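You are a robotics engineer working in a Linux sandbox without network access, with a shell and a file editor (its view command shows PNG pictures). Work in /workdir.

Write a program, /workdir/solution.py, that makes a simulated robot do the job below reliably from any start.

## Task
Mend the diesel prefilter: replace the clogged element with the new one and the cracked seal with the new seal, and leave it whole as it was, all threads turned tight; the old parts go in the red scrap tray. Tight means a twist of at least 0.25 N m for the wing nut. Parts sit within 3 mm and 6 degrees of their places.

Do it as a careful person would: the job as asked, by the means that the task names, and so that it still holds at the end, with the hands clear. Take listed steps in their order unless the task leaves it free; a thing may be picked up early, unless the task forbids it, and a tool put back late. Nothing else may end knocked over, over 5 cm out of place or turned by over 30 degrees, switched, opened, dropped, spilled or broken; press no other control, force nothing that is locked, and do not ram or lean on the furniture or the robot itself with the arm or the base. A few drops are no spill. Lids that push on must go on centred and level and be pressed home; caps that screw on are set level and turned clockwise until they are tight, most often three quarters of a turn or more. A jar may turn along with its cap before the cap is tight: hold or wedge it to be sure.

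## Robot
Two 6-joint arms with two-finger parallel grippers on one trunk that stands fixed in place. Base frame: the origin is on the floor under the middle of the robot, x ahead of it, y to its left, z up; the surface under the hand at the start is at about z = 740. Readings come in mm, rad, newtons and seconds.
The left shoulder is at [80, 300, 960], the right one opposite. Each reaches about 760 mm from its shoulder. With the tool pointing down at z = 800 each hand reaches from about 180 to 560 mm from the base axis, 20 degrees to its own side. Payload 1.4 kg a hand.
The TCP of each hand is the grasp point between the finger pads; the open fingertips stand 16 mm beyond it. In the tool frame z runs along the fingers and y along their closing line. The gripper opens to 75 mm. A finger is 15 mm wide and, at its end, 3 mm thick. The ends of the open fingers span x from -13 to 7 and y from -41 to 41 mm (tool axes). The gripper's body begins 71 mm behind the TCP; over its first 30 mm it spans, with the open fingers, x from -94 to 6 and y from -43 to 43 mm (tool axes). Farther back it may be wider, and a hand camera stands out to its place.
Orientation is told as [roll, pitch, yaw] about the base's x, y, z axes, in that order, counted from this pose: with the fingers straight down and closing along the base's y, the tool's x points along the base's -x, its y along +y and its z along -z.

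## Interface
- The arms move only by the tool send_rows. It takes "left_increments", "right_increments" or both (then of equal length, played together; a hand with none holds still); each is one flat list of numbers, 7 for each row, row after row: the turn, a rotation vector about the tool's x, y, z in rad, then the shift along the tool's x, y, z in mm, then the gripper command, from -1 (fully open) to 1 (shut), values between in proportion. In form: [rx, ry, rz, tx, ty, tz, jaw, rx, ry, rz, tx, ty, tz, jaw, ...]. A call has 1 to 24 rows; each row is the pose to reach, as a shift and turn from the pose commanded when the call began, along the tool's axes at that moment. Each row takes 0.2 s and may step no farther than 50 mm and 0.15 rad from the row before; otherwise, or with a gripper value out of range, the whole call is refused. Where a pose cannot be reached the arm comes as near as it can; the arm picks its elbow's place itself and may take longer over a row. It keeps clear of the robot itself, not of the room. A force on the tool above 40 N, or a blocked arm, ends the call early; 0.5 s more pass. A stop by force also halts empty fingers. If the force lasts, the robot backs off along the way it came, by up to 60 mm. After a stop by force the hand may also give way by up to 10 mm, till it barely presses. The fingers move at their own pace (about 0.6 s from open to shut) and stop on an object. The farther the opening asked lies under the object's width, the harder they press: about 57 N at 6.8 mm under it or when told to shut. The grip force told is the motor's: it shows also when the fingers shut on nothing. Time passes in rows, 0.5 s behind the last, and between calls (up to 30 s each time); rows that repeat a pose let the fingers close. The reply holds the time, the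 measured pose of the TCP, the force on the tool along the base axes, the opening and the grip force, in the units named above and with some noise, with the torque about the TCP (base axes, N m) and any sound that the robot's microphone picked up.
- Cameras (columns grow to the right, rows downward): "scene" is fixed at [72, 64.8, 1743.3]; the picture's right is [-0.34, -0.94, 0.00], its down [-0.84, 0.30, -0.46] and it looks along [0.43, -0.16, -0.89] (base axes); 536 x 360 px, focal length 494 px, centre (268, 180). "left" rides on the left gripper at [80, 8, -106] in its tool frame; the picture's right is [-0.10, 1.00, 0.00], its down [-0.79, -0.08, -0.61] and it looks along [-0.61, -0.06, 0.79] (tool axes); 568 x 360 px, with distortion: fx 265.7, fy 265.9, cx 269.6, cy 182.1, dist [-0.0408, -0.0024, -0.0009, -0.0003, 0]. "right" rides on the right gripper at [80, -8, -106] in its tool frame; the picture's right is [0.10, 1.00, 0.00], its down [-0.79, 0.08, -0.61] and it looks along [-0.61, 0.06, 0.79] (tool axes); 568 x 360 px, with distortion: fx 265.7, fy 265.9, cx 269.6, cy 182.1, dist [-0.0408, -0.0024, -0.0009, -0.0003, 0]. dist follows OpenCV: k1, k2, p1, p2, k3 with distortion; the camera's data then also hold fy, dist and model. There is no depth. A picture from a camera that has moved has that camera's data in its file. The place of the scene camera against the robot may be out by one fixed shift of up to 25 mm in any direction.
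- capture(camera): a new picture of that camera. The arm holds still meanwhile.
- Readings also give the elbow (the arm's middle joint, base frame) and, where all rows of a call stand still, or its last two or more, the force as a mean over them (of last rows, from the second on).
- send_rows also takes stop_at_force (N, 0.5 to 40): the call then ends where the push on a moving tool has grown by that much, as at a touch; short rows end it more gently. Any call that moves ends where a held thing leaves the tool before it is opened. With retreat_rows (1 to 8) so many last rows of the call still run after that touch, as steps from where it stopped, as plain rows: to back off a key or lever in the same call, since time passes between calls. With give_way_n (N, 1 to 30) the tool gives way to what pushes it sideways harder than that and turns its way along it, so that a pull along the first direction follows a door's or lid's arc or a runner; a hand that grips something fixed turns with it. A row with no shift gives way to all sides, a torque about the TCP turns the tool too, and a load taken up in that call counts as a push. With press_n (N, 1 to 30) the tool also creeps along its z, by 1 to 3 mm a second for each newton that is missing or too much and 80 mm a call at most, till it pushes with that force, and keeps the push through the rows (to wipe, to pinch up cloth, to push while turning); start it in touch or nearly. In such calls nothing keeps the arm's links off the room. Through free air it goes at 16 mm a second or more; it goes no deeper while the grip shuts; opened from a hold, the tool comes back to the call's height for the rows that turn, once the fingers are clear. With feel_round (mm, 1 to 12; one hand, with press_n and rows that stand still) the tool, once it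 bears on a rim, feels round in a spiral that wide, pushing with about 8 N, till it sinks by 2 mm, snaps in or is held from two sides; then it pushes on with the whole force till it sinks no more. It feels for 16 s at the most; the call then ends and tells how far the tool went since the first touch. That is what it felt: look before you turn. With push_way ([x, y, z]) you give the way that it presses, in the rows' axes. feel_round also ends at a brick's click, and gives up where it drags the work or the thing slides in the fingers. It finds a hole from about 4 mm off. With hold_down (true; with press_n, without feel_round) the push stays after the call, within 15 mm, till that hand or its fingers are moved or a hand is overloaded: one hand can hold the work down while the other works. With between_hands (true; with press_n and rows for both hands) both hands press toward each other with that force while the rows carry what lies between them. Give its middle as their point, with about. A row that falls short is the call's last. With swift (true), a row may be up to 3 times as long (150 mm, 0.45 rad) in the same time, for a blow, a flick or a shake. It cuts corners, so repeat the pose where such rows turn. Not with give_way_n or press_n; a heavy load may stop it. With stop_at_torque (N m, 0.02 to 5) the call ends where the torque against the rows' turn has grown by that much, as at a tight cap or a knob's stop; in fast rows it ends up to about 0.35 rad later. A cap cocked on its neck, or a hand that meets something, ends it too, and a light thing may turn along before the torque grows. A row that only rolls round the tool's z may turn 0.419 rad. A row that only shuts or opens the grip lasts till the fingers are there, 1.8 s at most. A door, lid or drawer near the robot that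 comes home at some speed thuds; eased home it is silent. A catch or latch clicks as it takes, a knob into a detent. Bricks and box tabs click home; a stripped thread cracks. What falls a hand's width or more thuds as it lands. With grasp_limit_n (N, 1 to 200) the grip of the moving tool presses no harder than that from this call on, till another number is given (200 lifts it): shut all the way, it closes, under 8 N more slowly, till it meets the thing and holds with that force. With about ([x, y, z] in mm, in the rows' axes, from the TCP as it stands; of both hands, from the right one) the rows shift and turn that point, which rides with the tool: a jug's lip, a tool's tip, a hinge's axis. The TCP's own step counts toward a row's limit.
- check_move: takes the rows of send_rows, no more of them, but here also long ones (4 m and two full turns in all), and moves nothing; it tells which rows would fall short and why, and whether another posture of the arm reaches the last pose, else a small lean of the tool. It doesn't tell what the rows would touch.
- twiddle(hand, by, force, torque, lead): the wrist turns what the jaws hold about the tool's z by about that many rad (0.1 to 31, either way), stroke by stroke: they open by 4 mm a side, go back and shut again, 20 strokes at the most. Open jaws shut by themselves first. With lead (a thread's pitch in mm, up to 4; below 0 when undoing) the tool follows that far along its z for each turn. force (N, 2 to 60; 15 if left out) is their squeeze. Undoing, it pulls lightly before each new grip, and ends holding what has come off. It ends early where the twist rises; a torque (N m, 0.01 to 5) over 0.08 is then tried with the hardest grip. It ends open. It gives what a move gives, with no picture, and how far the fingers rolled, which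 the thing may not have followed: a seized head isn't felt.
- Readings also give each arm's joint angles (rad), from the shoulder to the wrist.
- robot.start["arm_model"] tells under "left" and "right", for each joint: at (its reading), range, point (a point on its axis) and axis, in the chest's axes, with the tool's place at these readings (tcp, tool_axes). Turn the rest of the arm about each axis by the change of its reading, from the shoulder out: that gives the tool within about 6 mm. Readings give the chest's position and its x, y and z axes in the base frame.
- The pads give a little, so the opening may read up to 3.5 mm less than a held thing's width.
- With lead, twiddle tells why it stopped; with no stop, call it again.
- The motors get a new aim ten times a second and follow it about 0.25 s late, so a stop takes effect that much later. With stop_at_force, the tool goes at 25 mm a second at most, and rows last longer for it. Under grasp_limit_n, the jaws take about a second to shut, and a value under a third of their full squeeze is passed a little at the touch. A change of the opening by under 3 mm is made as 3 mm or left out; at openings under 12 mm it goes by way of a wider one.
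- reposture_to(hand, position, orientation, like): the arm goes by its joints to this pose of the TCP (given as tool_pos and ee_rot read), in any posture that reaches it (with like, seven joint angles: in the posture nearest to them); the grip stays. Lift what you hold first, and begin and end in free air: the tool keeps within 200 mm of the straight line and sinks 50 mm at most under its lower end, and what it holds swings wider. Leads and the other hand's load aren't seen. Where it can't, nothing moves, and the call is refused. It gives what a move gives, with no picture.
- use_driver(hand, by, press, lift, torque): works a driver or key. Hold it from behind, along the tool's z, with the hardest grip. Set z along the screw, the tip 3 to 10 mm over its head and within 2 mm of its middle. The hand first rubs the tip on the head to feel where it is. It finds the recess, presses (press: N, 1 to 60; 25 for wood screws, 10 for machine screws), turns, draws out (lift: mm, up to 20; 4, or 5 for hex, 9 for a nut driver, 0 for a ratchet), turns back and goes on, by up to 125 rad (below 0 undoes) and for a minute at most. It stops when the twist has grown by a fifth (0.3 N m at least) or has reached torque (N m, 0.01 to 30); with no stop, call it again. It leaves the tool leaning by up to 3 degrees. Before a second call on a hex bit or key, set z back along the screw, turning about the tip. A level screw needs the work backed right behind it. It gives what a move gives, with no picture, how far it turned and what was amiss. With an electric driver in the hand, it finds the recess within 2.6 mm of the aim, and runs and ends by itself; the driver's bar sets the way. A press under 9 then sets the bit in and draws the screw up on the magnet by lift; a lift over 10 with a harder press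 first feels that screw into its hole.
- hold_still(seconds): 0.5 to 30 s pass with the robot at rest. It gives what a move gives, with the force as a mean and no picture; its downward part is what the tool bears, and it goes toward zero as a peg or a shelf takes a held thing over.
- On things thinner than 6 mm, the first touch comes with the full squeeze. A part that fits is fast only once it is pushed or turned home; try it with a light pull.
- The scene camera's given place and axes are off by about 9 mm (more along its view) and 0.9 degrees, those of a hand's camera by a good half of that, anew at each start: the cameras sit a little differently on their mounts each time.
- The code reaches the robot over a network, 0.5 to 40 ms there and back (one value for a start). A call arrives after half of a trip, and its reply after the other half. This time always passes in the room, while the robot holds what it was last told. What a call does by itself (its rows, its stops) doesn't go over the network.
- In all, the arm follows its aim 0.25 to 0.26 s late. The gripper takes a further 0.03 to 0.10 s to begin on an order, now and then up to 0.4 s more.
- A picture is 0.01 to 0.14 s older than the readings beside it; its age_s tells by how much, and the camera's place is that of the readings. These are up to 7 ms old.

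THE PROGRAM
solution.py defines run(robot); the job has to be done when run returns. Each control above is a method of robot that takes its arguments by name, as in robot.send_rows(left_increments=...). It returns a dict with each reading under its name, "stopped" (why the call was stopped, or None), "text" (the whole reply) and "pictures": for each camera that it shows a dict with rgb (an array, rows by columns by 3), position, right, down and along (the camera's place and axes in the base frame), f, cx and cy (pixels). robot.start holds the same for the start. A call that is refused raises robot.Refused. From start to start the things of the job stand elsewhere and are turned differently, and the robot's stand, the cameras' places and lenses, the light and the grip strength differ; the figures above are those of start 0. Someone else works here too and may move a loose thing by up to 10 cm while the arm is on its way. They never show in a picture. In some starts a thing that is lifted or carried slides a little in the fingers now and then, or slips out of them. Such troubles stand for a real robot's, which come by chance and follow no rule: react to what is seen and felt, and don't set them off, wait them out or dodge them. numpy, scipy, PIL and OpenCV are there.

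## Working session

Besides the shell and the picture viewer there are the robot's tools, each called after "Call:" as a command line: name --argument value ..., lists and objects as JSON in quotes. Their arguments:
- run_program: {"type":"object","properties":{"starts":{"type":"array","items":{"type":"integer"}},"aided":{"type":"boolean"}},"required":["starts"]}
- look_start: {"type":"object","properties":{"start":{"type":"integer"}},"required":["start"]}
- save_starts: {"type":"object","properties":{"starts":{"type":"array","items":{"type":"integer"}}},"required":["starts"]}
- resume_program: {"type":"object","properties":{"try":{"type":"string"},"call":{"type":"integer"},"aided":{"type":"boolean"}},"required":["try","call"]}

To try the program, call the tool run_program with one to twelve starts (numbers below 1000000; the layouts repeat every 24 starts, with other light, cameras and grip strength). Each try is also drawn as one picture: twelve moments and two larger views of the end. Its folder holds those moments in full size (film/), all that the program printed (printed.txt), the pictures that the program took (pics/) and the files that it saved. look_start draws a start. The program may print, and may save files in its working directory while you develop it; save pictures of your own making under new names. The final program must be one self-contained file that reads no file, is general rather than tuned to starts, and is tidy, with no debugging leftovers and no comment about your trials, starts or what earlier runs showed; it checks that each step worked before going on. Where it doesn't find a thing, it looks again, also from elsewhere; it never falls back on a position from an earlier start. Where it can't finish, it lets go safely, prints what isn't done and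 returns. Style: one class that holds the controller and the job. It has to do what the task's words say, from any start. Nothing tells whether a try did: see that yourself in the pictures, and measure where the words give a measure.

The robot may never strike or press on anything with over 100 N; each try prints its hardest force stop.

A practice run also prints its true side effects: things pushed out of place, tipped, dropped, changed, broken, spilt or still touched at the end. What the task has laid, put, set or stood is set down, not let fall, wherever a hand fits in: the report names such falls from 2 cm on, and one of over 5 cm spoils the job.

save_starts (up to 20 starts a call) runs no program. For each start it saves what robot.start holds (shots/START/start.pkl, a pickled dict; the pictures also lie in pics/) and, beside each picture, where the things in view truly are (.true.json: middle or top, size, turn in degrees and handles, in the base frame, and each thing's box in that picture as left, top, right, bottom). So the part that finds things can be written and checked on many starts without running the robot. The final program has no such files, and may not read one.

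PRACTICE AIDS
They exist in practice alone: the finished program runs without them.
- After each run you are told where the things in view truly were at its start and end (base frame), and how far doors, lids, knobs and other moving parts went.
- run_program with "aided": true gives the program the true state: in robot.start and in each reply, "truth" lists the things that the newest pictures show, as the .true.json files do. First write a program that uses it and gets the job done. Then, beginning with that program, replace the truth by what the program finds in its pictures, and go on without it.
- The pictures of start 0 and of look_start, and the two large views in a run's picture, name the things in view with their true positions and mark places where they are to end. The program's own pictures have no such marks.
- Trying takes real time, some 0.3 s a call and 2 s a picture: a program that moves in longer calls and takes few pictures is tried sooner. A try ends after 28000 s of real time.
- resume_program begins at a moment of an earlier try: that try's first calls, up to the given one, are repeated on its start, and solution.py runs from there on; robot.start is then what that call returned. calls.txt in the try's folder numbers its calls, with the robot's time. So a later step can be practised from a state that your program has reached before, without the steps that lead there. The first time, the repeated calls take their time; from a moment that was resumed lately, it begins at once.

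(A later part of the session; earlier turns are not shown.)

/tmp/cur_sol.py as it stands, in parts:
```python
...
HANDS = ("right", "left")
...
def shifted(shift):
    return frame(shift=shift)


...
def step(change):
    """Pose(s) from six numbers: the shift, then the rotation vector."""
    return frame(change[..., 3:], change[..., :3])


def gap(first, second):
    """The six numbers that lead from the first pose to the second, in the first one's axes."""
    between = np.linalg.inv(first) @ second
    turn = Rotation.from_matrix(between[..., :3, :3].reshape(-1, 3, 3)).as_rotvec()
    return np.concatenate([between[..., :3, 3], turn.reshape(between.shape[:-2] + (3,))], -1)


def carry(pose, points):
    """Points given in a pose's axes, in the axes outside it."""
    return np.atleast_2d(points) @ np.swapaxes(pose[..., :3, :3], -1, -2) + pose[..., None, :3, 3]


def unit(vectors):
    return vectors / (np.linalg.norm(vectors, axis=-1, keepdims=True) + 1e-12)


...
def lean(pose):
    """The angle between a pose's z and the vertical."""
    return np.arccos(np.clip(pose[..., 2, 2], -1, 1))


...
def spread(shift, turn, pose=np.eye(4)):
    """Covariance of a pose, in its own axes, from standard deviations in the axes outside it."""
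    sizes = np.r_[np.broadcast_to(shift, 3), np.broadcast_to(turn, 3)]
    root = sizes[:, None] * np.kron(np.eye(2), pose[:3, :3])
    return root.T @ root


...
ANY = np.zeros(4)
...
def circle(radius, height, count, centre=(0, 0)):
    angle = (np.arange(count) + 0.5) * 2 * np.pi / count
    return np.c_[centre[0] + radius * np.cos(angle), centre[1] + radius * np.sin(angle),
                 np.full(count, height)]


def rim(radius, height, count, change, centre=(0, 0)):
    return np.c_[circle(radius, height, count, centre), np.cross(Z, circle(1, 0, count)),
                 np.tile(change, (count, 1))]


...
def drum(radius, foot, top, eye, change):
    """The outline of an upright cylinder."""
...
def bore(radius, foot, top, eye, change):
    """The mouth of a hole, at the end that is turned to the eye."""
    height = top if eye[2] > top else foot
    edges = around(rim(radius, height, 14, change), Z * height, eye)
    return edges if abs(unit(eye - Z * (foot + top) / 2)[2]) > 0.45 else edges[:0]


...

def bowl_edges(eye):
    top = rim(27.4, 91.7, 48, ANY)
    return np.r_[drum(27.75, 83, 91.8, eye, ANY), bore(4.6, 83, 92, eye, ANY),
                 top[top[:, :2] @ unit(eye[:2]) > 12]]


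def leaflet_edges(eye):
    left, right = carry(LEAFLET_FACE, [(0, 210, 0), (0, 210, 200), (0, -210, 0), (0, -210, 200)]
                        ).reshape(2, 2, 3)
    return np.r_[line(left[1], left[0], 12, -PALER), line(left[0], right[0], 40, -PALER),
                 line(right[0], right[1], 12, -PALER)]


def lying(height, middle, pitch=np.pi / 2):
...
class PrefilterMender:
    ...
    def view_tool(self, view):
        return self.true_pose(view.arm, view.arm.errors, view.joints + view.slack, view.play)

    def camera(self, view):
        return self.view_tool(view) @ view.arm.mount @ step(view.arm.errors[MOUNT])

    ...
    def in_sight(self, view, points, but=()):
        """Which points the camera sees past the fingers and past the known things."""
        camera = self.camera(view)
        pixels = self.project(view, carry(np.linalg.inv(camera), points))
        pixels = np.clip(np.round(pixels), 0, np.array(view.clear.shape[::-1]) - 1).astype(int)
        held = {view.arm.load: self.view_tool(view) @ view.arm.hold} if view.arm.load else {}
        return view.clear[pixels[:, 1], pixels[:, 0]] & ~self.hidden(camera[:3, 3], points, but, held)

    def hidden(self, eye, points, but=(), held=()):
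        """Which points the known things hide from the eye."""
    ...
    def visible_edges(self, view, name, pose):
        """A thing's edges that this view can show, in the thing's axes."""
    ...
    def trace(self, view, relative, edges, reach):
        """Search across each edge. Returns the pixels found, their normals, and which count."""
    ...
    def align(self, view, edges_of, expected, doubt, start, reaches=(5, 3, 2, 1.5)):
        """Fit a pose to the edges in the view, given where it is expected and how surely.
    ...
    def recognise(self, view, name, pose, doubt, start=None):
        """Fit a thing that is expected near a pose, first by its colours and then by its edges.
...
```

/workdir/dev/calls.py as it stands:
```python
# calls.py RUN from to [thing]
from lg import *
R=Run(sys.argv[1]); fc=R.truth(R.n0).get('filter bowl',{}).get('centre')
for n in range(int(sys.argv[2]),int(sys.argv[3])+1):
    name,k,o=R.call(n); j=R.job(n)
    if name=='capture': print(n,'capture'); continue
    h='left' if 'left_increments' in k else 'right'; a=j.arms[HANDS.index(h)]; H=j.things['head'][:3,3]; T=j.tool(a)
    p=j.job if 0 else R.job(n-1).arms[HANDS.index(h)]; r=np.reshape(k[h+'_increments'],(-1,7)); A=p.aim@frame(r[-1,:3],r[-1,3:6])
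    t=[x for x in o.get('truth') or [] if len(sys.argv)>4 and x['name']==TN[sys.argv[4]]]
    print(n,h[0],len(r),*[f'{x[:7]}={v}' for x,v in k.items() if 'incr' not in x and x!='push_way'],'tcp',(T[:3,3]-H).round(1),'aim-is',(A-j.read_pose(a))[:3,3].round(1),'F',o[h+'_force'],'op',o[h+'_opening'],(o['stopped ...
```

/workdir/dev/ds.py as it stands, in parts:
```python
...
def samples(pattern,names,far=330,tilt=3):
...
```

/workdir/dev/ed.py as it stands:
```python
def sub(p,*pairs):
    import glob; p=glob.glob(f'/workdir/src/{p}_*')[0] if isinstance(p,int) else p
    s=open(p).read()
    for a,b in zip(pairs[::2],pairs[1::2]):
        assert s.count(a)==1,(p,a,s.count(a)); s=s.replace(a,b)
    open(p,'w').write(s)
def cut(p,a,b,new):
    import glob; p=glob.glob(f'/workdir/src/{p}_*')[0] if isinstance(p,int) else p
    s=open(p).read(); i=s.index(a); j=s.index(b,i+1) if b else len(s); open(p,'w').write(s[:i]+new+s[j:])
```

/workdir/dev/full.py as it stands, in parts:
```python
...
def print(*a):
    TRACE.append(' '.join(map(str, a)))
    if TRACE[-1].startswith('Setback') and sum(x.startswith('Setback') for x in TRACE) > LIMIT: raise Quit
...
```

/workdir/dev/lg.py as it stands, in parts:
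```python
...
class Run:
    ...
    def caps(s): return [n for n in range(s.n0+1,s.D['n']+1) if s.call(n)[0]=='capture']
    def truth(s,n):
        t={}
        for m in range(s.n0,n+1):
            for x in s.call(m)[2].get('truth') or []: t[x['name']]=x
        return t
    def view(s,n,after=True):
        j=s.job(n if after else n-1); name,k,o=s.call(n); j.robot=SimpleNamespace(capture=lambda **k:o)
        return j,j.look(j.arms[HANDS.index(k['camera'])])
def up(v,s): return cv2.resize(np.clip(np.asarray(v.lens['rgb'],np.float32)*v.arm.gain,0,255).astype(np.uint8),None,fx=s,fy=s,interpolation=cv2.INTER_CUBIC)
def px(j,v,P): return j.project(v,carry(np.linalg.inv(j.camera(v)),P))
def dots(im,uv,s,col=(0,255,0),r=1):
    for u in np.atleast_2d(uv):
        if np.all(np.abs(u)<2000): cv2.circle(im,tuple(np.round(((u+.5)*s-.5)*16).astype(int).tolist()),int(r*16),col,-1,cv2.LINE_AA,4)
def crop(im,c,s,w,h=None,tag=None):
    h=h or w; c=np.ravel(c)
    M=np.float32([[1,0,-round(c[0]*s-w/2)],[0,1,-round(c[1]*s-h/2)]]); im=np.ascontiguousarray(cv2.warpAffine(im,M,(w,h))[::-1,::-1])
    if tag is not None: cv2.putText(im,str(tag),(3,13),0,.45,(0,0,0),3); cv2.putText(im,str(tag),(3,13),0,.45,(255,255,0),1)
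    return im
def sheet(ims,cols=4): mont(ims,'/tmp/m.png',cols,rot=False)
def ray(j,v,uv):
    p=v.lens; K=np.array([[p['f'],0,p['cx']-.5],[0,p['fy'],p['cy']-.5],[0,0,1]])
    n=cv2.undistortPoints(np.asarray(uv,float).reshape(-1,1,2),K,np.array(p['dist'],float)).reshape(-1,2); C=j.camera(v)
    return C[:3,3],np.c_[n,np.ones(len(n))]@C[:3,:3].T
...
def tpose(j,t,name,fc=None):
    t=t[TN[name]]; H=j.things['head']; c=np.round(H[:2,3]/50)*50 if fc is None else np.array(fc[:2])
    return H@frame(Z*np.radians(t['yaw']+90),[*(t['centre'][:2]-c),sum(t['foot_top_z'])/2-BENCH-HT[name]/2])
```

View /tmp/m.png

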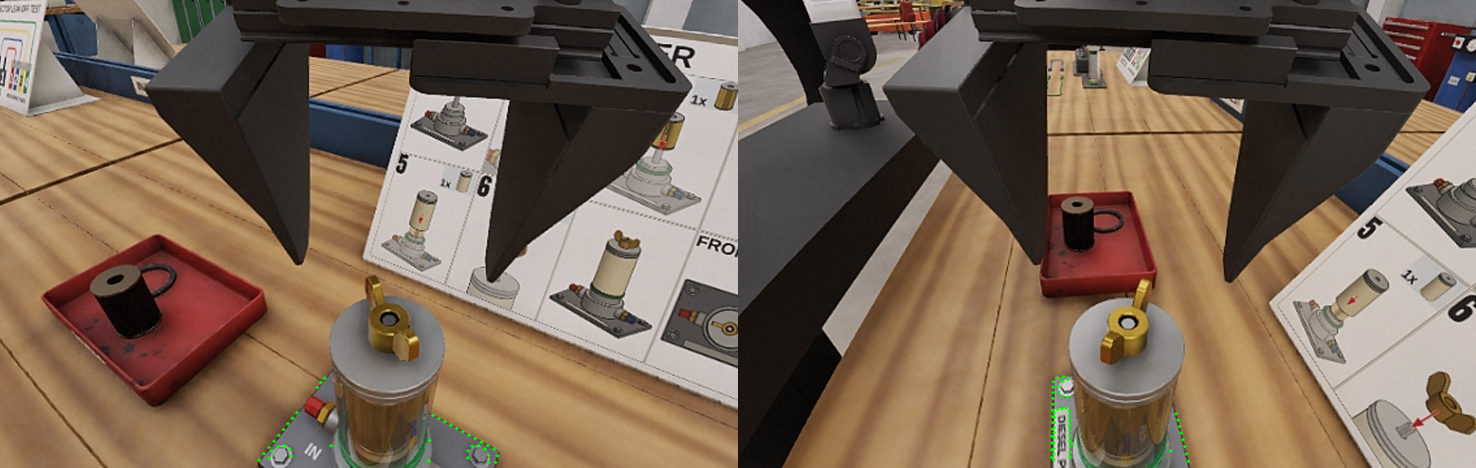

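```bash
cd /workdir && for d in runs/047_*; do echo -n "${d: -3}:$(sed -n '/STEP transfer bowl stud/,/STEP screw_on/p' $d/trace.txt | grep -c 'load bowl') "; done; echo; sed -n '/STEP transfer bowl stud/,/STEP screw_on/p' runs/047_start159/trace.txt | cut -c1-150; python dev/calls.py 047_start159 408 440 bowl | grep -v -E 'capture' | awk '$3>1' | cut -c1-140
```

```text
148:9 152:3 153:0 156:8 157:4 158:4 159:9 160:19 161:0 162:3 163:3 164:3 
381 t597 == STEP transfer bowl stud
384 t602 measure bowl True [0.94 0.92 79] at [-149.3  441.2   45.7] lean 1 err [ 1.7  1.2 -0.3] tilt 0
384 t602 PICK bowl left grip 0 cost 2.3
387 t606 measure bowl True [0.97 0.79 68] at [-150.3  440.2   45.9] lean 1 err [ 0.7  0.2 -0.1] tilt 0
392 t613 picked 54.3
396 t621 load bowl [0.54 0.85 50] change 4.6 4 open 54.3 at [  0.2   4.3 217.9] lean 5 err [ 1.2  3.3 -0.1] tilt 1
400 t624 load bowl [0.52 0.85 50] change 0.1 0 open 54.3 at [  0.1  -0.7 176.8] lean 0 err [ 1.1  3.3 -0.2] tilt 3
404 t627 load bowl [0.61 0.90 53] change 1.9 2 open 54.3 at [ -0.3  -1.3 177.5] lean 1 err [-0.3  1.7 -0.5] tilt 0
408 t630 settle FAILED [0.71 0.01 2.59]
412 t633 load bowl [0.54 0.86 51] change 1.7 1 open 54.3 at [  0.    0.5 127.9] lean 1 err [ 0.   2.5 -0.6] tilt 1
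414 t636 let go bowl off [-1.3 -2.9  9.5] F [2.3 1.5 6.2]
421 t645 head left False shift 0.0
421 t645 onstud bowl True [0.68 0.88 76] at [ -0.5  -0.1 113.9] lean 0 err [0.5 1.9 1.4] tilt 2
421 t645 PICK bowl left grip 0 cost 3.2
428 t658 picked 54.7
432 t667 load bowl [0.59 0.92 54] change 10.1 6 open 54.7 at [  3.6   7.2 221.8] lean 6 err [0.6 4.2 0.3] tilt 2
436 t677 load bowl [0.45 0.92 54] change 0.3 0 open 54.7 at [ -1.2  -0.1 217. ] lean 0 err [-3.2 -1.1 -0.5] tilt 4
439 t680 load bowl [0.43 0.86 51] change 1.1 1 open 54.7 at [ -0.8  -0.8 177.2] lean 1 err [-3.8 -1.8 -1.3] tilt 4
443 t683 settle FAILED [-0.34 -0.21 -0.25]
447 t686 load bowl [0.47 0.93 57] change 2.0 1 open 54.3 at [  2.2   0.8 178.8] lean 1 err [ 0.2 -0.2 -1.2] tilt 0
451 t689 settle FAILED [ 0.93 -0.59  1.05]
455 t692 load bowl [0.43 0.89 54] change 0.2 0 open 54.3 at [ -0.4  -0.2 127.3] lean 0 err [-0.4 -0.2 -0.7] tilt 1
457 t695 let go bowl off [ 0.7  1.  -0.8] F [-1.1 -2.1  3.4]
464 t705 head left False shift 0.0
464 t705 onstud bowl True [0.75 0.91 75] at [ -0.2  -0.3 102.5] lean 0 err [-0.2 -0.3  0.5] tilt 0
464 t705 == STEP screw_on
409 l 4 tcp [ -0.7  -1.5 189. ] aim-is [ 0.  -0.1 -3.1] F [0.3, 0.5, -0.5] op 54.3  | [  0.  -2. 160.] t1
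410 l 3 tcp [ -0.7  -1.7 157.6] aim-is [-0.2  0.7 -3.3] F [0.9, -0.4, 1.9] op 54.3  | [  0.  -2. 128.] t1
413 l 4 tcp [  0.2  -1.1 142.5] aim-is [-1.5 -0.2 -6.8] F [2.3, -0.4, 4.7] op 54.3  | [  0.  -2. 113.] t3
414 l 2 tcp [ -0.9  -3.1 141.5] aim-is [ -0.3   2.3 -17.2] F [2.3, 1.5, 6.2] op 54.3  | [  0.  -2. 113.] t2
416 l 2 tcp [ -0.8  -3.1 141.6] aim-is [-0.6 -0.3 -1.8] F [-2.9, 1.5, 0.5] op 74.9  | [ -1.  -2. 113.] t2
417 l 2 tcp [  1.6  -3.6 156.8] aim-is [-1.2  0.4  4.7] F [-2.4, 0.0, -1.7] op 74.9  | [ -1.  -2. 113.] t2
418 l 4 tcp [  1.4  -3.  250. ] aim-is [-1.2  1.8  1.4] F [-1.9, 1.8, -4.3] op 74.9  | [ -1.  -2. 113.] t2
419 l 18 tcp [-48.   37.  268.5] aim-is [-0.5  0.2  0.7] F [3.8, -1.0, -1.4] op 74.9  | [ -1.  -2. 113.] t2
422 l 19 tcp [  0.3   0.5 252.6] aim-is [-0.6 -0.9 -1.4] F [-2.4, 2.7, -1.1] op 74.9  | [ -1.  -2. 113.] t2
425 l 7 tcp [ -0.6   1.2 160.5] aim-is [-0.9 -0.8 -4.9] F [-0.2, 0.3, 1.2] op 74.9  | [ -1.  -2. 113.] t2
426 l 2 tcp [ -0.5   0.7 145. ] aim-is [-0.8  0.  -3.9] F [0.3, -1.0, 1.7] op 74.9  | [ -1.  -2. 113.] t2
427 l 2 grasp_l=25 tcp [ -0.6   0.4 142.3] aim-is [-0.8  0.3 -1.2] F [0.2, -0.5, 0.6] op 54.7  | [ -2.   0. 110.] t1
428 l 8 tcp [ -2.5  -1.4 246.6] aim-is [1.4 1.5 6.6] F [-2.3, 4.2, -4.3] op 54.7  | [ -3.  -2. 214.] t2
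429 l 24 tcp [-49.4  24.2 247.5] aim-is [-2.4 -1.  -0.8] F [-2.4, 0.4, -2.9] op 54.7  | [-40.  18. 217.] t20
430 l 14 tcp [  2.    2.7 254.2] aim-is [-2.  -2.9 -2.7] F [0.3, -1.8, -0.4] op 54.7  | [  3.   3. 221.] t2
433 l 24 tcp [-29.   44.1 244.9] aim-is [-0.9  2.1  2.3] F [1.7, -1.8, 0.3] op 54.7  | [-23.  35. 214.] t20
434 l 13 tcp [  2.    1.8 251. ] aim-is [ 0.3 -0.   4.8] F [-0.4, -0.5, -0.3] op 54.7  | [  3.   1. 218.] t4
437 l 3 tcp [  1.3   0.9 210.7] aim-is [ 0.1  0.2 -2.6] F [2.0, -3.3, 0.9] op 54.7  | [  3.   1. 178.] t4
```

```bash
cd /workdir && cat > /tmp/a.py <<'E'
import sys; sys.path.insert(0,'/workdir/dev')
from ds import *
ims=[]
for r,n in (('047_start159',396),('047_start159',432),('047_start160',367),('047_start156',424)):
    R=Run(r); j,v=R.view(n); P=j.view_tool(v)@v.arm.hold; k=2.2; im=up(v,k); dots(im,px(j,v,carry(P,j.visible_edges(v,'bowl',P)[:,:3])),k,(0,255,255),1); ims.append(crop(im,px(j,v,carry(P,70*Z)),k,360,400,tag=f'{r[-3:]}/{n}'))
R=Run('047_start161'); c=[]
for n in R.caps():
    if n<128: continue
    j,v=R.view(n); T=R.truth(n); m=carry(tpose(j,T,'bowl',[450,50]),46*Z)[0]; uv=px(j,v,m)[0]; d=np.linalg.norm(j.camera(v)[:3,3]-m)
    if abs(uv[0]-270)<170 and 40<uv[1]<190: c.append((d,n,crop(up(v,d/90),uv,d/90,360,400,tag=f'{n} d{d:.0f}')))
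c.sort(key=lambda x:x[0]); print([(round(x[0]),x[1]) for x in c]); ims+=[x[2] for x in c[::max(1,len(c)//4)][:4]]
sheet(ims,4)
E
python /tmp/a.py
```

```text
[(298, 159), (308, 130), (309, 179), (310, 207), (319, 275), (440, 214)]
```

View /tmp/m.png

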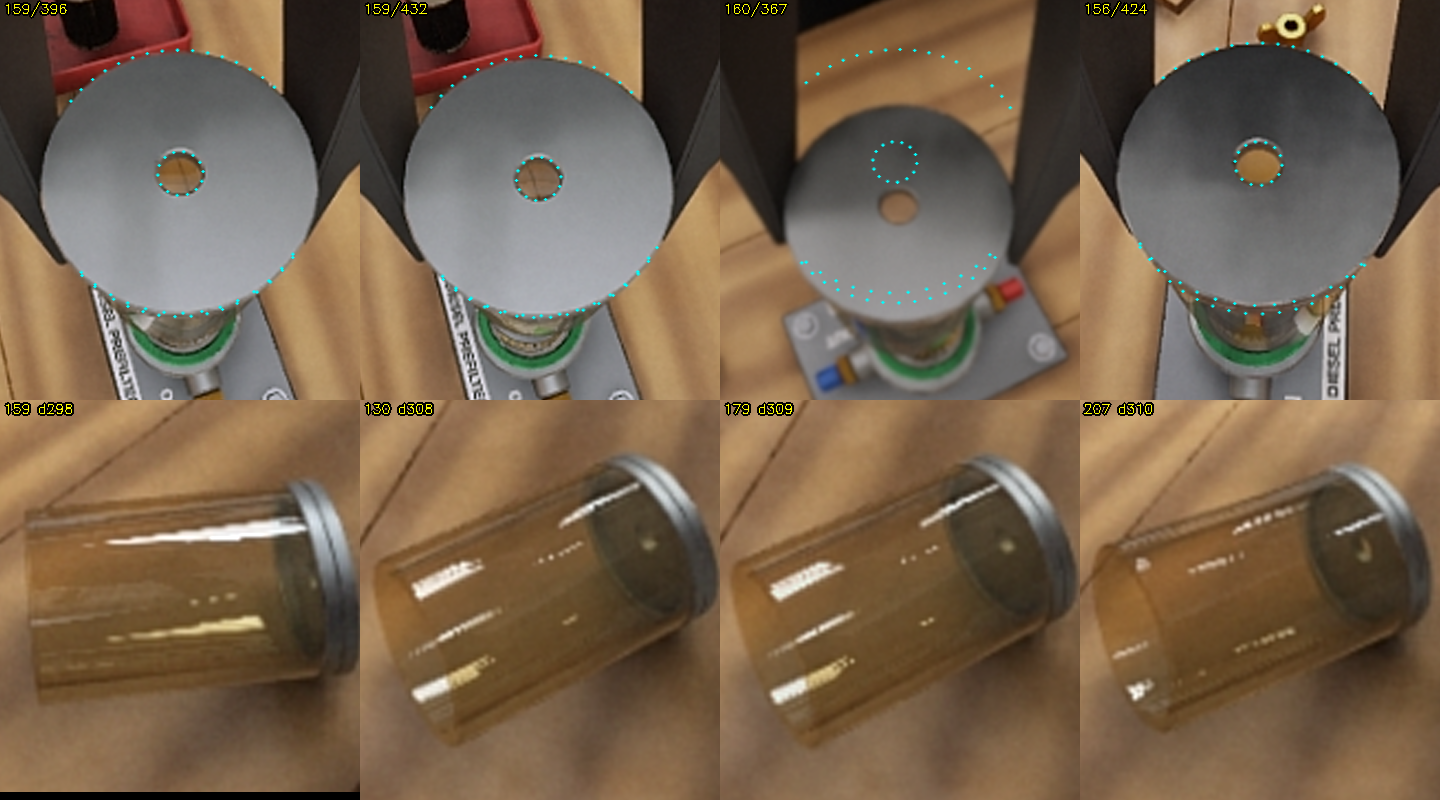

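```bash
cd /workdir && for d in runs/04[67]_*; do grep ' load ' $d/trace.txt | awk -v d=${d:5:3}_${d: -3} '{for(i=1;i<=NF;i++) if($i=="change"){ if($(i+1)>2.6||($(i+2)>=3 && $0!~/seal/)) print d,$0}}' ; done | sed 's/ t[0-9]* load//; s/ at \[[^]]*\]//' | cut -c1-150
```

```text
046_144 136 bowl [0.71 0.95 56] change 2.8 2 open 54.7 lean 1 err [2.7 2.7 0.4] tilt 1
046_145 249 old seal [0.39 0.60 31] change 2.8 3 open 7.8 lean 3 err [ 2.5  0.2 -0.3] tilt 5
046_145 278 new seal [0.85 0.96 64] change 3.7 7 open 7.5 lean 7 err [-0.8 -0.2  1.8] tilt 8
046_146 395 bowl [0.46 0.90 52] change 6.5 6 open 53.8 lean 5 err [ 0.8  1.  -0.7] tilt 7
046_147 396 bowl [0.42 0.69 40] change 6.7 6 open 54.6 lean 3 err [ 2.2 -1.3 -0.8] tilt 8
046_147 406 bowl [0.42 0.85 50] change 2.7 2 open 54.6 lean 2 err [ 1.  -0.9  0.1] tilt 4
046_148 140 bowl [0.68 0.91 53] change 3.4 3 open 54.0 lean 3 err [-0.2 -1.9 -0.9] tilt 4
046_148 314 new seal [0.73 0.98 61] change 2.7 5 open 8.0 lean 5 err [-0.1  0.7  0.6] tilt 6
046_149 315 new element [0.48 0.83 52] change 3.3 2 open 39.2 lean 3 err [ 0.3 -0.2 -0.5] tilt 3
046_150 264 new seal [0.85 1.00 67] change 4.4 11 open 7.7 lean 11 err [ 0.2 -0.9 -0.4] tilt 11
046_150 294 new seal [0.85 0.96 65] change 3.9 3 open 7.4 lean 2 err [0.1 0.2 1.2] tilt 2
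046_150 399 bowl [0.60 0.81 46] change 4.5 3 open 53.8 lean 2 err [ 0.2 -1.8 -1.6] tilt 4
046_151 241 old seal [0.61 0.87 45] change 3.5 7 open 7.8 lean 7 err [ 2.4 -0.8  1.3] tilt 7
046_151 415 bowl [0.57 0.80 48] change 2.9 3 open 54.6 lean 3 err [-2.2  1.9  1.4] tilt 1
046_152 128 bowl [0.73 0.74 45] change 2.8 2 open 54.5 lean 2 err [0.3 2.  1.6] tilt 1
046_153 136 bowl [0.60 0.91 51] change 3.4 3 open 53.9 lean 3 err [ 0.3 -0.9  0.3] tilt 3
046_154 104 nut [0.70 0.98 46] change 2.9 3 open 44.7 lean 3 err [-0.5  0.7  3.6] tilt 3 yawerr 1
046_154 128 bowl [0.62 0.88 52] change 8.8 5 open 54.7 lean 6 err [2.6 6.1 0.4] tilt 1
046_154 249 old seal [0.60 0.68 39] change 7.9 6 open 7.6 lean 6 err [ 4.  -1.3 -3.3] tilt 7
046_154 447 bowl [0.55 0.89 54] change 8.6 6 open 53.9 lean 6 err [-1.3 -2.2  1.7] tilt 4
046_154 456 bowl [0.64 0.98 54] change 16.0 11 open 53.9 lean 9 err [-0.9 -1.2  1.8] tilt 8
046_155 239 old seal [0.58 0.96 51] change 2.9 4 open 8.1 lean 3 err [ 1.3 -0.8 -0.1] tilt 4
046_155 266 new seal [0.81 0.97 61] change 3.7 5 open 7.3 lean 5 err [ 0.1 -1.   0.4] tilt 5
047_148 129 bowl [0.65 0.81 48] change 8.5 5 open 54.2 lean 5 err [-0.6 -5.7 -0.7] tilt 0
047_148 360 bowl [0.52 0.78 46] change 2.7 2 open 54.0 lean 3 err [-1.9  1.5  0.2] tilt 1
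047_148 369 bowl [0.44 0.79 46] change 4.1 3 open 54.0 lean 3 err [-2.2  1.2 -0.1] tilt 1
047_152 120 nut [0.80 0.77 37] change 2.5 8 open 44.5 lean 3 err [ 0.9  3.3 -1.4] tilt 1 yawerr 5
047_152 146 bowl [0.78 0.79 50] change 1.8 3 open 54.5 lean 3 err [-0.6  2.2  0.8] tilt 1
047_152 354 new element [0.43 0.85 51] change 2.7 4 open 38.3 lean 3 err [-1.1  0.9 -2. ] tilt 4
047_156 130 bowl [0.69 0.78 47] change 4.2 3 open 54.7 lean 3 err [-2.1 -1.1 -0.2] tilt 0
047_156 266 new seal [0.82 1.00 67] change 3.4 4 open 7.9 lean 4 err [0.2 0.1 1. ] tilt 5
047_156 380 bowl [0.65 0.83 49] change 6.5 4 open 54.7 lean 4 err [ 0.2 -5.2 -2.1] tilt 2
047_157 258 new seal [0.72 0.88 57] change 6.7 11 open 8.0 lean 10 err [0.2 1.2 1.5] tilt 10
047_157 369 bowl [0.65 0.92 54] change 5.5 4 open 54.5 lean 4 err [-1.9  0.  -1.8] tilt 5
047_158 267 new seal [0.76 0.97 64] change 5.0 12 open 7.6 lean 12 err [-0.5 -1.4  2. ] tilt 12
047_159 106 nut [0.59 0.98 47] change 5.9 3 open 44.8 lean 3 err [0.8 2.8 5.1] tilt 0 yawerr 1
047_159 133 bowl [0.61 0.88 52] change 10.5 6 open 54.3 lean 6 err [ 2.  -4.5 -1.7] tilt 0
047_159 232 old seal [0.40 0.72 33] change 2.8 6 open 8.0 lean 20 err [ 0.8 -0.4 -0.4] tilt 21
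047_159 262 new seal [0.82 0.96 64] change 5.1 11 open 7.6 lean 11 err [-1.3 -0.1  1.2] tilt 10
047_159 396 bowl [0.54 0.85 50] change 4.6 4 open 54.3 lean 5 err [ 1.2  3.3 -0.1] tilt 1
047_159 432 bowl [0.59 0.92 54] change 10.1 6 open 54.7 lean 6 err [0.6 4.2 0.3] tilt 2
047_160 489 bowl [0.51 0.81 54] change 14.7 1 open 55.3 lean 1 err [ 1.3 -0.8  4.3] tilt 2
047_162 106 nut [0.76 1.00 49] change 2.7 1 open 45.2 lean 1 err [ 2.1 -0.9 -1.9] tilt 0 yawerr 1
047_162 225 old seal [0.47 0.70 33] change 2.9 5 open 7.5 lean 21 err [ 0.7 -0.  -0.4] tilt 21
047_162 256 new seal [0.85 0.96 68] change 4.7 13 open 7.5 lean 13 err [1.1 0.8 0.1] tilt 13
047_164 135 bowl [0.71 0.79 49] change 3.0 1 open 54.4 lean 2 err [1.7 0.5 0.6] tilt 1
047_164 258 new seal [0.83 0.99 67] change 3.3 7 open 7.8 lean 7 err [ 0.3 -1.3 -0.3] tilt 7
```

```bash
cd /workdir && cat > /tmp/a.py <<'E'
import sys; sys.path.insert(0,'/workdir/dev')
from ds import *
c=[]
for s in samples('041_*',['bowl'],300,40):
    if s.sit=='hand' and s.near:
        ang=np.degrees(np.arccos(abs(s.ray[2]))); k=2.; P=s.P; j,v=s.j,s.v; im=up(v,k)
        dots(im,px(j,v,carry(P,circle(27.3,0,24))),k,(0,255,255),1)
        c.append((ang,crop(im,px(j,v,carry(P,55*Z)),k,290,400,tag=f'{s.tag} a{ang:.0f}')))
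c.sort(key=lambda x:x[0]); print([round(x[0]) for x in c]); sheet([x[1] for x in c[::max(1,len(c)//10)][:10]],5)
E
python /tmp/a.py
```

```text
[64, 65, 66, 66, 66, 67, 67, 67, 68, 68, 68, 68, 69, 69, 69, 70]
```

View /tmp/m.png

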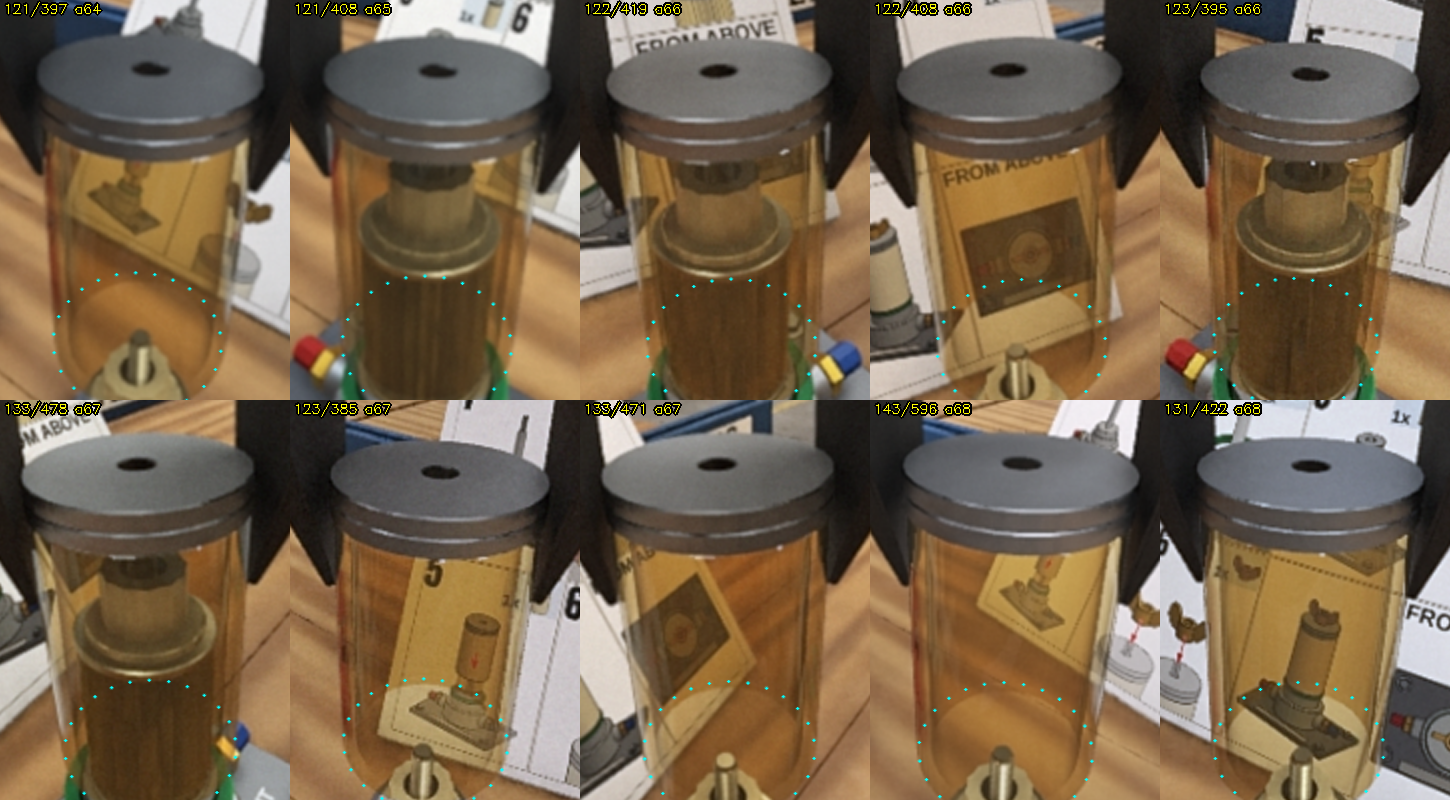

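```bash
cd /workdir && cat > dev/cache.py <<'E'
# cache in-hand samples (first check after a pick keeps its pick-time hold)
from ds import *
out=[]
for pat in sys.argv[2:]:
  last={}
  for s in samples(pat,[sys.argv[1]],300,40):
    if s.sit!='hand': continue
    d,n=s.tag.split('/'); key=(pat[:3],d)
    if key not in last: last={key:Run(f'{pat[:3]}_start{d}')}
    R=last[key]; n=int(n); i=HANDS.index(s.v.arm.name); m=n-1
    while R.D['states'][m-1]['arms'][i].load==s.name: m-=1
    s.hold0=R.D['states'][m]['arms'][i].hold; s.first=not any(m<c<n for c in R.caps()); s.tag=pat[1:3]+'_'+s.tag
    s.v.colours=None; s.v.image=s.v.image.astype(np.float16); s.j.robot=None; out.append(s)
pickle.dump(out,open('/tmp/hand_%s.pkl'%sys.argv[1].replace(' ','_'),'wb')); print(len(out))
E
cd dev; python cache.py bowl '046_*' '047_*'; cat > /tmp/a.py <<'E'
import sys; sys.path.insert(0,'/workdir/dev')
from ds import *
import cur_sol
S=pickle.load(open('/tmp/hand_bowl.pkl','rb'))
def fit(s,rot,w=1,home=False):
    j,v=s.j,s.v; sizes=np.r_[1.5*w,.4*w,1.5*w,.01*w,rot,.01*w]; slides=shifted(10*Z)@step(np.diag(sizes)/100)@shifted(-10*Z); root=100*gap(s.hold0,slides@s.hold0); P=j.view_tool(v)@s.hold0; v.arm.hold=s.hold0
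    return j.recognise(v,'bowl',P,root.T@root,None if home else P)
for s in S:
    if not s.near: continue
    s.v.image=s.v.image.astype(np.float32); o=''
    for rot,w,h in ((.012,1,0),(.04,1,0),(.16,4,1)):
        f=fit(s,rot,w,h); e=(carry(f.pose,46*Z)-carry(s.P,46*Z))[0]; o+=' | %.2f l%.0f e%.1f z%.0f'%(f.merit,np.degrees(lean(f.pose)),np.hypot(*e[:2]),e[2])
    if '47_160' not in s.tag or s.first: print(s.tag,'F' if s.first else ' ','t',s.tilt,o)
    s.v.image=s.v.colours=None
E
python /tmp/a.py | awk '$2=="F" || $3>2'
```

```text
121
46_144/382 F t 2  | 0.95 l1 e0.5 z1 | 0.91 l3 e1.6 z1 | 0.88 l3 e1.5 z1
46_145/388 F t 1  | 1.06 l1 e1.1 z-0 | 0.97 l2 e2.0 z-0 | 0.90 l4 e4.0 z-1
46_146/384 F t 0  | 1.04 l1 e1.0 z-0 | 0.95 l2 e1.7 z-0 | 0.69 l2 e3.5 z-2
46_146/395   t 7  | 0.72 l1 e4.7 z-1 | 0.98 l5 e1.3 z-1 | 0.40 l3 e6.4 z-0
46_147/388 F t 1  | 0.98 l1 e0.6 z0 | 0.97 l2 e1.2 z0 | 1.02 l2 e1.4 z0
46_147/396   t 8  | 0.67 l3 e6.7 z-1 | 0.77 l3 e2.4 z-1 | 0.34 l6 e12.1 z-5
46_147/406   t 4  | 0.74 l7 e6.6 z-0 | 0.85 l1 e2.7 z-0 | 0.35 l2 e11.7 z-4
46_148/426 F t 1  | 0.95 l1 e0.4 z1 | 0.97 l1 e0.6 z1 | 0.61 l7 e2.3 z3
46_149/368 F t 1  | 0.98 l1 e1.5 z1 | 1.00 l1 e1.7 z1 | 0.98 l1 e1.6 z2
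46_150/399 F t 4  | 0.90 l1 e3.4 z-2 | 0.99 l2 e1.8 z-2 | 0.74 l3 e6.4 z-4
46_151/415 F t 1  | 0.96 l1 e1.2 z1 | 0.97 l3 e2.8 z1 | 0.62 l9 e7.8 z0
46_151/420   t 9  | 0.42 l5 e6.9 z-1 | 0.43 l4 e6.4 z-1 | 0.35 l12 e3.5 z3
46_151/445 F t 0  | 0.97 l0 e0.2 z4 | 1.00 l1 e0.7 z4 | 1.02 l1 e1.6 z2
46_154/391 F t 2  | 1.04 l1 e1.7 z0 | 1.02 l1 e1.4 z0 | 1.01 l1 e0.3 z1
46_154/420 F t 0  | 0.97 l0 e1.0 z4 | 1.01 l1 e1.2 z4 | 1.00 l1 e0.9 z2
46_154/447 F t 4  | 0.98 l1 e2.7 z5 | 0.90 l2 e1.6 z5 | 1.00 l6 e2.2 z2
46_154/456   t 8  | 0.85 l8 e11.1 z5 | 0.87 l6 e9.8 z5 | 1.17 l8 e0.6 z2
46_154/489 F t 1  | 0.99 l1 e1.1 z2 | 0.99 l1 e1.1 z2 | 0.67 l4 e1.4 z5
46_155/376 F t 1  | 1.06 l1 e1.2 z0 | 1.02 l2 e1.6 z0 | 0.90 l6 e5.6 z-2
47_148/360 F t 1  | 0.99 l1 e1.0 z0 | 0.92 l3 e2.4 z0 | 0.97 l2 e1.5 z1
47_148/406 F t 0  | 1.02 l0 e0.3 z5 | 1.02 l0 e0.3 z5 | 0.86 l3 e3.6 z0
47_152/406 F t 1  | 0.88 l1 e0.2 z1 | 0.93 l2 e0.5 z1 | 0.95 l3 e2.2 z-1
47_156/376 F t 1  | 1.00 l1 e0.3 z-0 | 0.87 l3 e1.8 z-0 | 1.02 l1 e0.3 z0
47_156/386   t 3  | 0.88 l6 e1.9 z1 | 0.98 l1 e1.5 z0 | 1.12 l1 e3.5 z-1
47_156/421 F t 1  | 1.03 l0 e1.0 z1 | 1.05 l0 e1.0 z1 | 1.05 l1 e0.4 z1
47_157/369 F t 5  | 0.93 l1 e4.1 z-2 | 1.11 l4 e1.9 z-2 | 1.16 l4 e0.9 z-1
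47_158/419 F t 2  | 0.92 l1 e0.5 z-0 | 0.91 l2 e1.0 z-0 | 0.78 l5 e2.0 z-0
47_159/396 F t 1  | 0.91 l1 e1.0 z-0 | 0.97 l5 e3.5 z-0 | 1.04 l6 e4.7 z-1
47_159/400   t 3  | 0.92 l3 e1.0 z0 | 1.00 l2 e2.0 z-0 | 0.99 l1 e4.0 z-1
47_159/432 F t 2  | 0.87 l1 e1.1 z4 | 1.02 l4 e2.3 z4 | 1.07 l6 e4.2 z0
47_159/436   t 4  | 0.84 l5 e0.9 z4 | 0.92 l3 e0.4 z4 | 0.36 l3 e4.4 z-3
47_159/439   t 4  | 0.84 l5 e0.6 z3 | 0.82 l3 e0.8 z3 | 0.47 l9 e3.1 z7
47_160/367 F t 2  | 0.18 l2 e1.9 z22 | 0.19 l3 e1.9 z22 | 0.38 l9 e4.0 z13
47_162/385 F t 1  | 0.86 l0 e0.2 z-1 | 0.89 l1 e0.4 z-1 | 0.63 l3 e3.8 z2
47_163/381 F t 1  | 0.91 l1 e0.2 z1 | 0.85 l2 e0.7 z1 | 0.51 l10 e4.1 z1
47_164/382 F t 0  | 0.94 l0 e0.7 z-0 | 0.94 l0 e0.8 z-0 | 0.92 l3 e3.6 z-2
```

```bash
cd /workdir/dev; cat > /tmp/a.py <<'E'
import sys; sys.path.insert(0,'/workdir/dev')
from ds import *
S=pickle.load(open('/tmp/hand_bowl.pkl','rb')); ims=[]
def fit(s,rot,w=1,home=False):
    j,v=s.j,s.v; sizes=np.r_[1.5*w,.4*w,1.5*w,.01*w,rot,.01*w]; slides=shifted(10*Z)@step(np.diag(sizes)/100)@shifted(-10*Z); root=100*gap(s.hold0,slides@s.hold0); P=j.view_tool(v)@s.hold0; v.arm.hold=s.hold0
    return j.align(v,lambda p:j.visible_edges(v,'bowl',p),P,root.T@root+spread(1,.001),P)
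for s in S:
    if s.tag not in('47_159/396','46_155/376','47_148/360'): continue
    s.v.image=s.v.image.astype(np.float32); j,v=s.j,s.v; P=fit(s,.004).pose; k=4; im=up(v,k); E=j.visible_edges(v,'bowl',P); dots(im,px(j,v,carry(P,E[:,:3])),k,(0,255,255),1.2)
    p,nn,f=j.trace(v,np.linalg.inv(j.camera(v))@P,E,3); dots(im,p[f],k,(255,0,0),1.2)
    ims.append(crop(im,px(j,v,carry(P,88*Z)),k,500,560,tag=s.tag))
sheet(ims,3)
E
python /tmp/a.py
```

```text
(no output)
```

View /tmp/m.png

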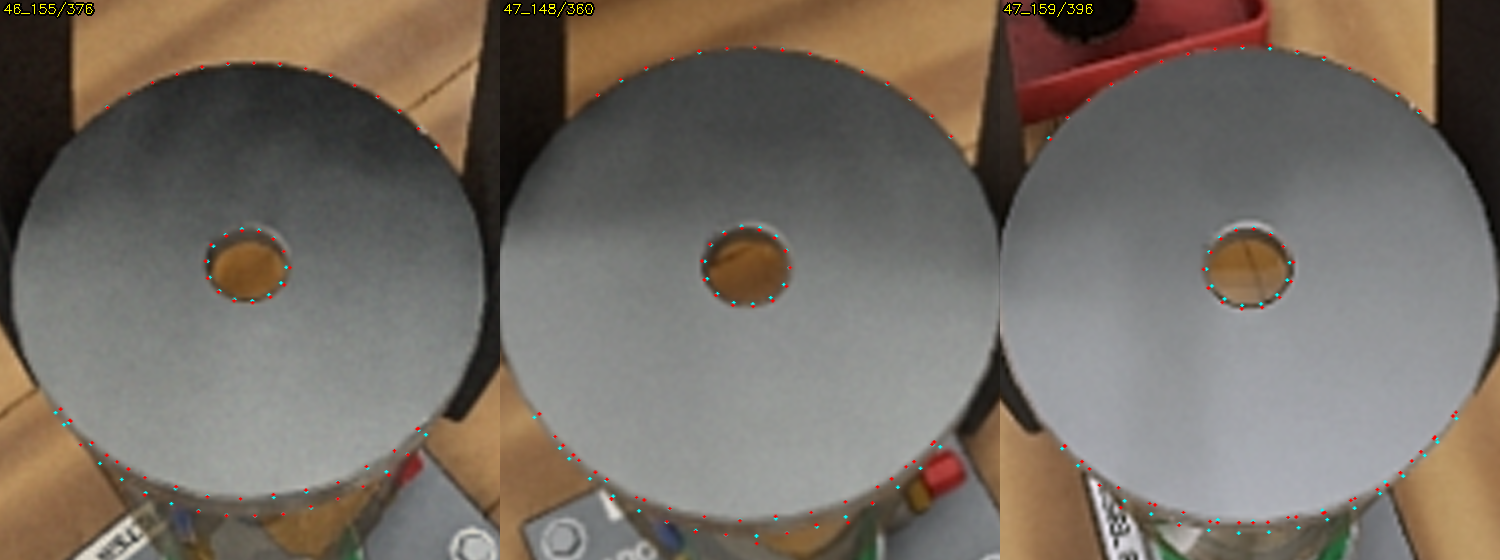

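```bash
cd /workdir/dev; cat > /tmp/e.py <<'E'
import sys; sys.path.insert(0,'/workdir/dev')
from ed import *
cut(25,'def bowl_edges','def leaflet_edges','''def bowl_edges(eye):
    top, hole = rim(27.4, 91.7, 48, ANY), bore(4.6, 89, 92, eye, ANY)
    steepness = unit(eye - 92 * Z)[2]
    if steepness > 0.78:
        return np.r_[top, hole]
    cap = np.r_[drum(27.75, 83, 91.8, eye, ANY), hole]
    if steepness > 0.45:
        return np.r_[cap, top[top[:, :2] @ unit(eye[:2]) > 12]]
    wall, joint = drum(27.3, 0, 80, eye, ANY), top if steepness > 0 else rim(27.6, 83, 48, ANY)
    return np.r_[cap, wall[wall[:, 2] < 80], joint[joint[:, :2] @ unit(eye[:2]) > 12]]


''')
sub(40,'''        return view.clear[pixels[:, 1], pixels[:, 0]] & ~self.hidden(camera[:3, 3], points, but, held)
''','''        in_tool = np.abs(carry(np.linalg.inv(self.view_tool(view)), points))
        between_fingers = (in_tool < (35, view.opening / 2 + 1, 35)).all(1) & (view.opening > 22)
        clear = view.clear[pixels[:, 1], pixels[:, 0]] | between_fingers
        return clear & ~self.hidden(camera[:3, 3], points, but, held)
''')
E
python /tmp/e.py; cat > /tmp/a.py <<'E'
import sys; sys.path.insert(0,'/workdir/dev')
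from ds import *
import cur_sol
S=pickle.load(open('/tmp/hand_bowl.pkl','rb')); A=[]
def fit(s,rot,w=1,home=False):
    j,v=s.j,s.v; sizes=np.r_[1.5*w,.4*w,1.5*w,.01*w,rot,.01*w]; slides=shifted(10*Z)@step(np.diag(sizes)/100)@shifted(-10*Z); root=100*gap(s.hold0,slides@s.hold0); P=j.view_tool(v)@s.hold0; v.arm.hold=s.hold0
    return j.recognise(v,'bowl',P,root.T@root,None if home else P)
for s in S:
    if not s.near: continue
    s.v.image=s.v.image.astype(np.float32); o=''
    for rot,w,h in ((.012,1,0),(.04,1,0),(.16,2,0)):
        f=fit(s,rot,w,h); e=(carry(f.pose,46*Z)-carry(s.P,46*Z))[0]; o+=' | %.2f l%.0f e%.1f z%.0f'%(f.share,np.degrees(lean(f.pose)),np.hypot(*e[:2]),e[2])
    if '47_160' not in s.tag or s.first: print(s.tag,'F' if s.first else ' ','t',s.tilt,o)
    s.v.image=s.v.colours=None
E
python /tmp/a.py | awk '$2=="F" || $3>2'
```

```text
46_144/382 F t 2  | 0.89 l1 e0.4 z1 | 0.92 l2 e0.8 z1 | 0.94 l2 e0.8 z2
46_145/388 F t 1  | 0.85 l1 e1.2 z-0 | 0.94 l2 e1.6 z-0 | 0.92 l2 e1.4 z1
46_146/384 F t 0  | 0.95 l1 e1.1 z-0 | 0.95 l1 e1.2 z-0 | 0.95 l1 e1.1 z0
46_146/395   t 7  | 0.69 l1 e5.5 z-1 | 0.94 l5 e1.3 z-1 | 1.00 l8 e1.1 z0
46_147/388 F t 1  | 0.85 l1 e0.6 z0 | 0.89 l2 e1.0 z0 | 0.90 l2 e1.0 z1
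46_147/396   t 8  | 0.47 l3 e5.9 z-1 | 0.84 l5 e1.7 z-1 | 0.97 l10 e2.0 z-0
46_147/406   t 4  | 0.50 l7 e7.4 z-0 | 0.90 l1 e2.0 z-1 | 1.00 l5 e0.8 z-0
46_148/426 F t 1  | 0.85 l1 e0.5 z1 | 0.79 l2 e0.7 z1 | 0.81 l2 e0.7 z2
46_149/368 F t 1  | 0.89 l1 e1.4 z1 | 0.89 l1 e1.4 z1 | 0.89 l1 e1.0 z2
46_150/399 F t 4  | 0.55 l0 e3.5 z-1 | 0.77 l3 e0.8 z-1 | 0.82 l4 e0.3 z-0
46_151/415 F t 1  | 0.90 l1 e1.2 z2 | 0.92 l2 e1.8 z2 | 0.97 l2 e1.8 z2
46_151/420   t 9  | 0.47 l4 e8.5 z-0 | 0.66 l0 e6.4 z-0 | 0.73 l4 e4.1 z0
46_151/445 F t 0  | 0.97 l0 e0.1 z4 | 0.98 l1 e0.3 z4 | 0.97 l1 e0.5 z4
46_154/391 F t 2  | 0.81 l1 e1.6 z0 | 0.87 l1 e1.1 z0 | 0.87 l1 e0.7 z1
46_154/420 F t 0  | 0.97 l0 e1.0 z4 | 0.95 l1 e1.2 z4 | 0.89 l0 e0.9 z4
46_154/447 F t 4  | 0.85 l1 e2.6 z5 | 0.84 l3 e1.3 z5 | 0.87 l3 e1.0 z4
46_154/456   t 8  | 0.37 l8 e10.2 z4 | 0.42 l6 e8.7 z4 | 0.55 l1 e4.1 z3
46_154/489 F t 1  | 0.85 l1 e1.1 z3 | 0.85 l1 e1.0 z3 | 0.85 l1 e0.9 z3
46_155/376 F t 1  | 0.98 l1 e1.2 z0 | 0.98 l2 e1.4 z0 | 0.98 l2 e1.5 z1
47_148/360 F t 1  | 0.90 l1 e1.0 z0 | 0.95 l2 e1.4 z0 | 0.97 l2 e1.4 z1
47_148/406 F t 0  | 0.97 l0 e0.3 z5 | 0.95 l0 e0.2 z5 | 0.94 l0 e0.4 z4
47_152/406 F t 1  | 0.89 l1 e0.4 z1 | 0.89 l1 e0.3 z1 | 0.89 l1 e0.3 z1
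47_156/376 F t 1  | 0.92 l1 e0.2 z0 | 0.95 l1 e0.4 z0 | 0.94 l2 e0.3 z1
47_156/386   t 3  | 0.82 l5 e1.7 z1 | 0.82 l3 e0.2 z1 | 0.84 l2 e0.5 z1
47_156/421 F t 1  | 0.85 l0 e0.8 z1 | 0.87 l1 e0.5 z1 | 0.89 l1 e0.4 z1
47_157/369 F t 5  | 0.68 l0 e4.2 z-1 | 0.92 l4 e1.9 z-2 | 0.90 l5 e1.0 z-1
47_158/419 F t 2  | 0.92 l1 e0.4 z-0 | 0.92 l1 e0.3 z-0 | 0.92 l1 e0.2 z0
47_159/396 F t 1  | 0.92 l1 e0.8 z-0 | 0.94 l3 e1.7 z0 | 0.95 l3 e1.9 z0
47_159/400   t 3  | 0.94 l3 e0.9 z0 | 0.94 l2 e1.9 z0 | 0.94 l1 e2.1 z1
47_159/432 F t 2  | 0.87 l1 e1.2 z4 | 0.90 l2 e1.1 z4 | 0.94 l3 e1.3 z3
47_159/436   t 4  | 0.92 l5 e1.0 z4 | 0.95 l4 e0.4 z4 | 0.95 l4 e0.2 z3
47_159/439   t 4  | 0.92 l5 e0.7 z3 | 0.90 l4 e0.2 z3 | 0.87 l4 e0.4 z2
47_160/367 F t 2  | 0.16 l1 e1.8 z22 | 0.16 l2 e2.1 z22 | 0.21 l3 e3.0 z21
47_162/385 F t 1  | 0.81 l0 e0.1 z-0 | 0.79 l0 e0.2 z-0 | 0.81 l0 e0.5 z0
47_163/381 F t 1  | 0.81 l1 e0.4 z1 | 0.85 l1 e0.2 z1 | 0.85 l1 e0.4 z1
47_164/382 F t 0  | 0.92 l1 e0.8 z-0 | 0.92 l1 e1.0 z-0 | 0.92 l1 e1.1 z0
```

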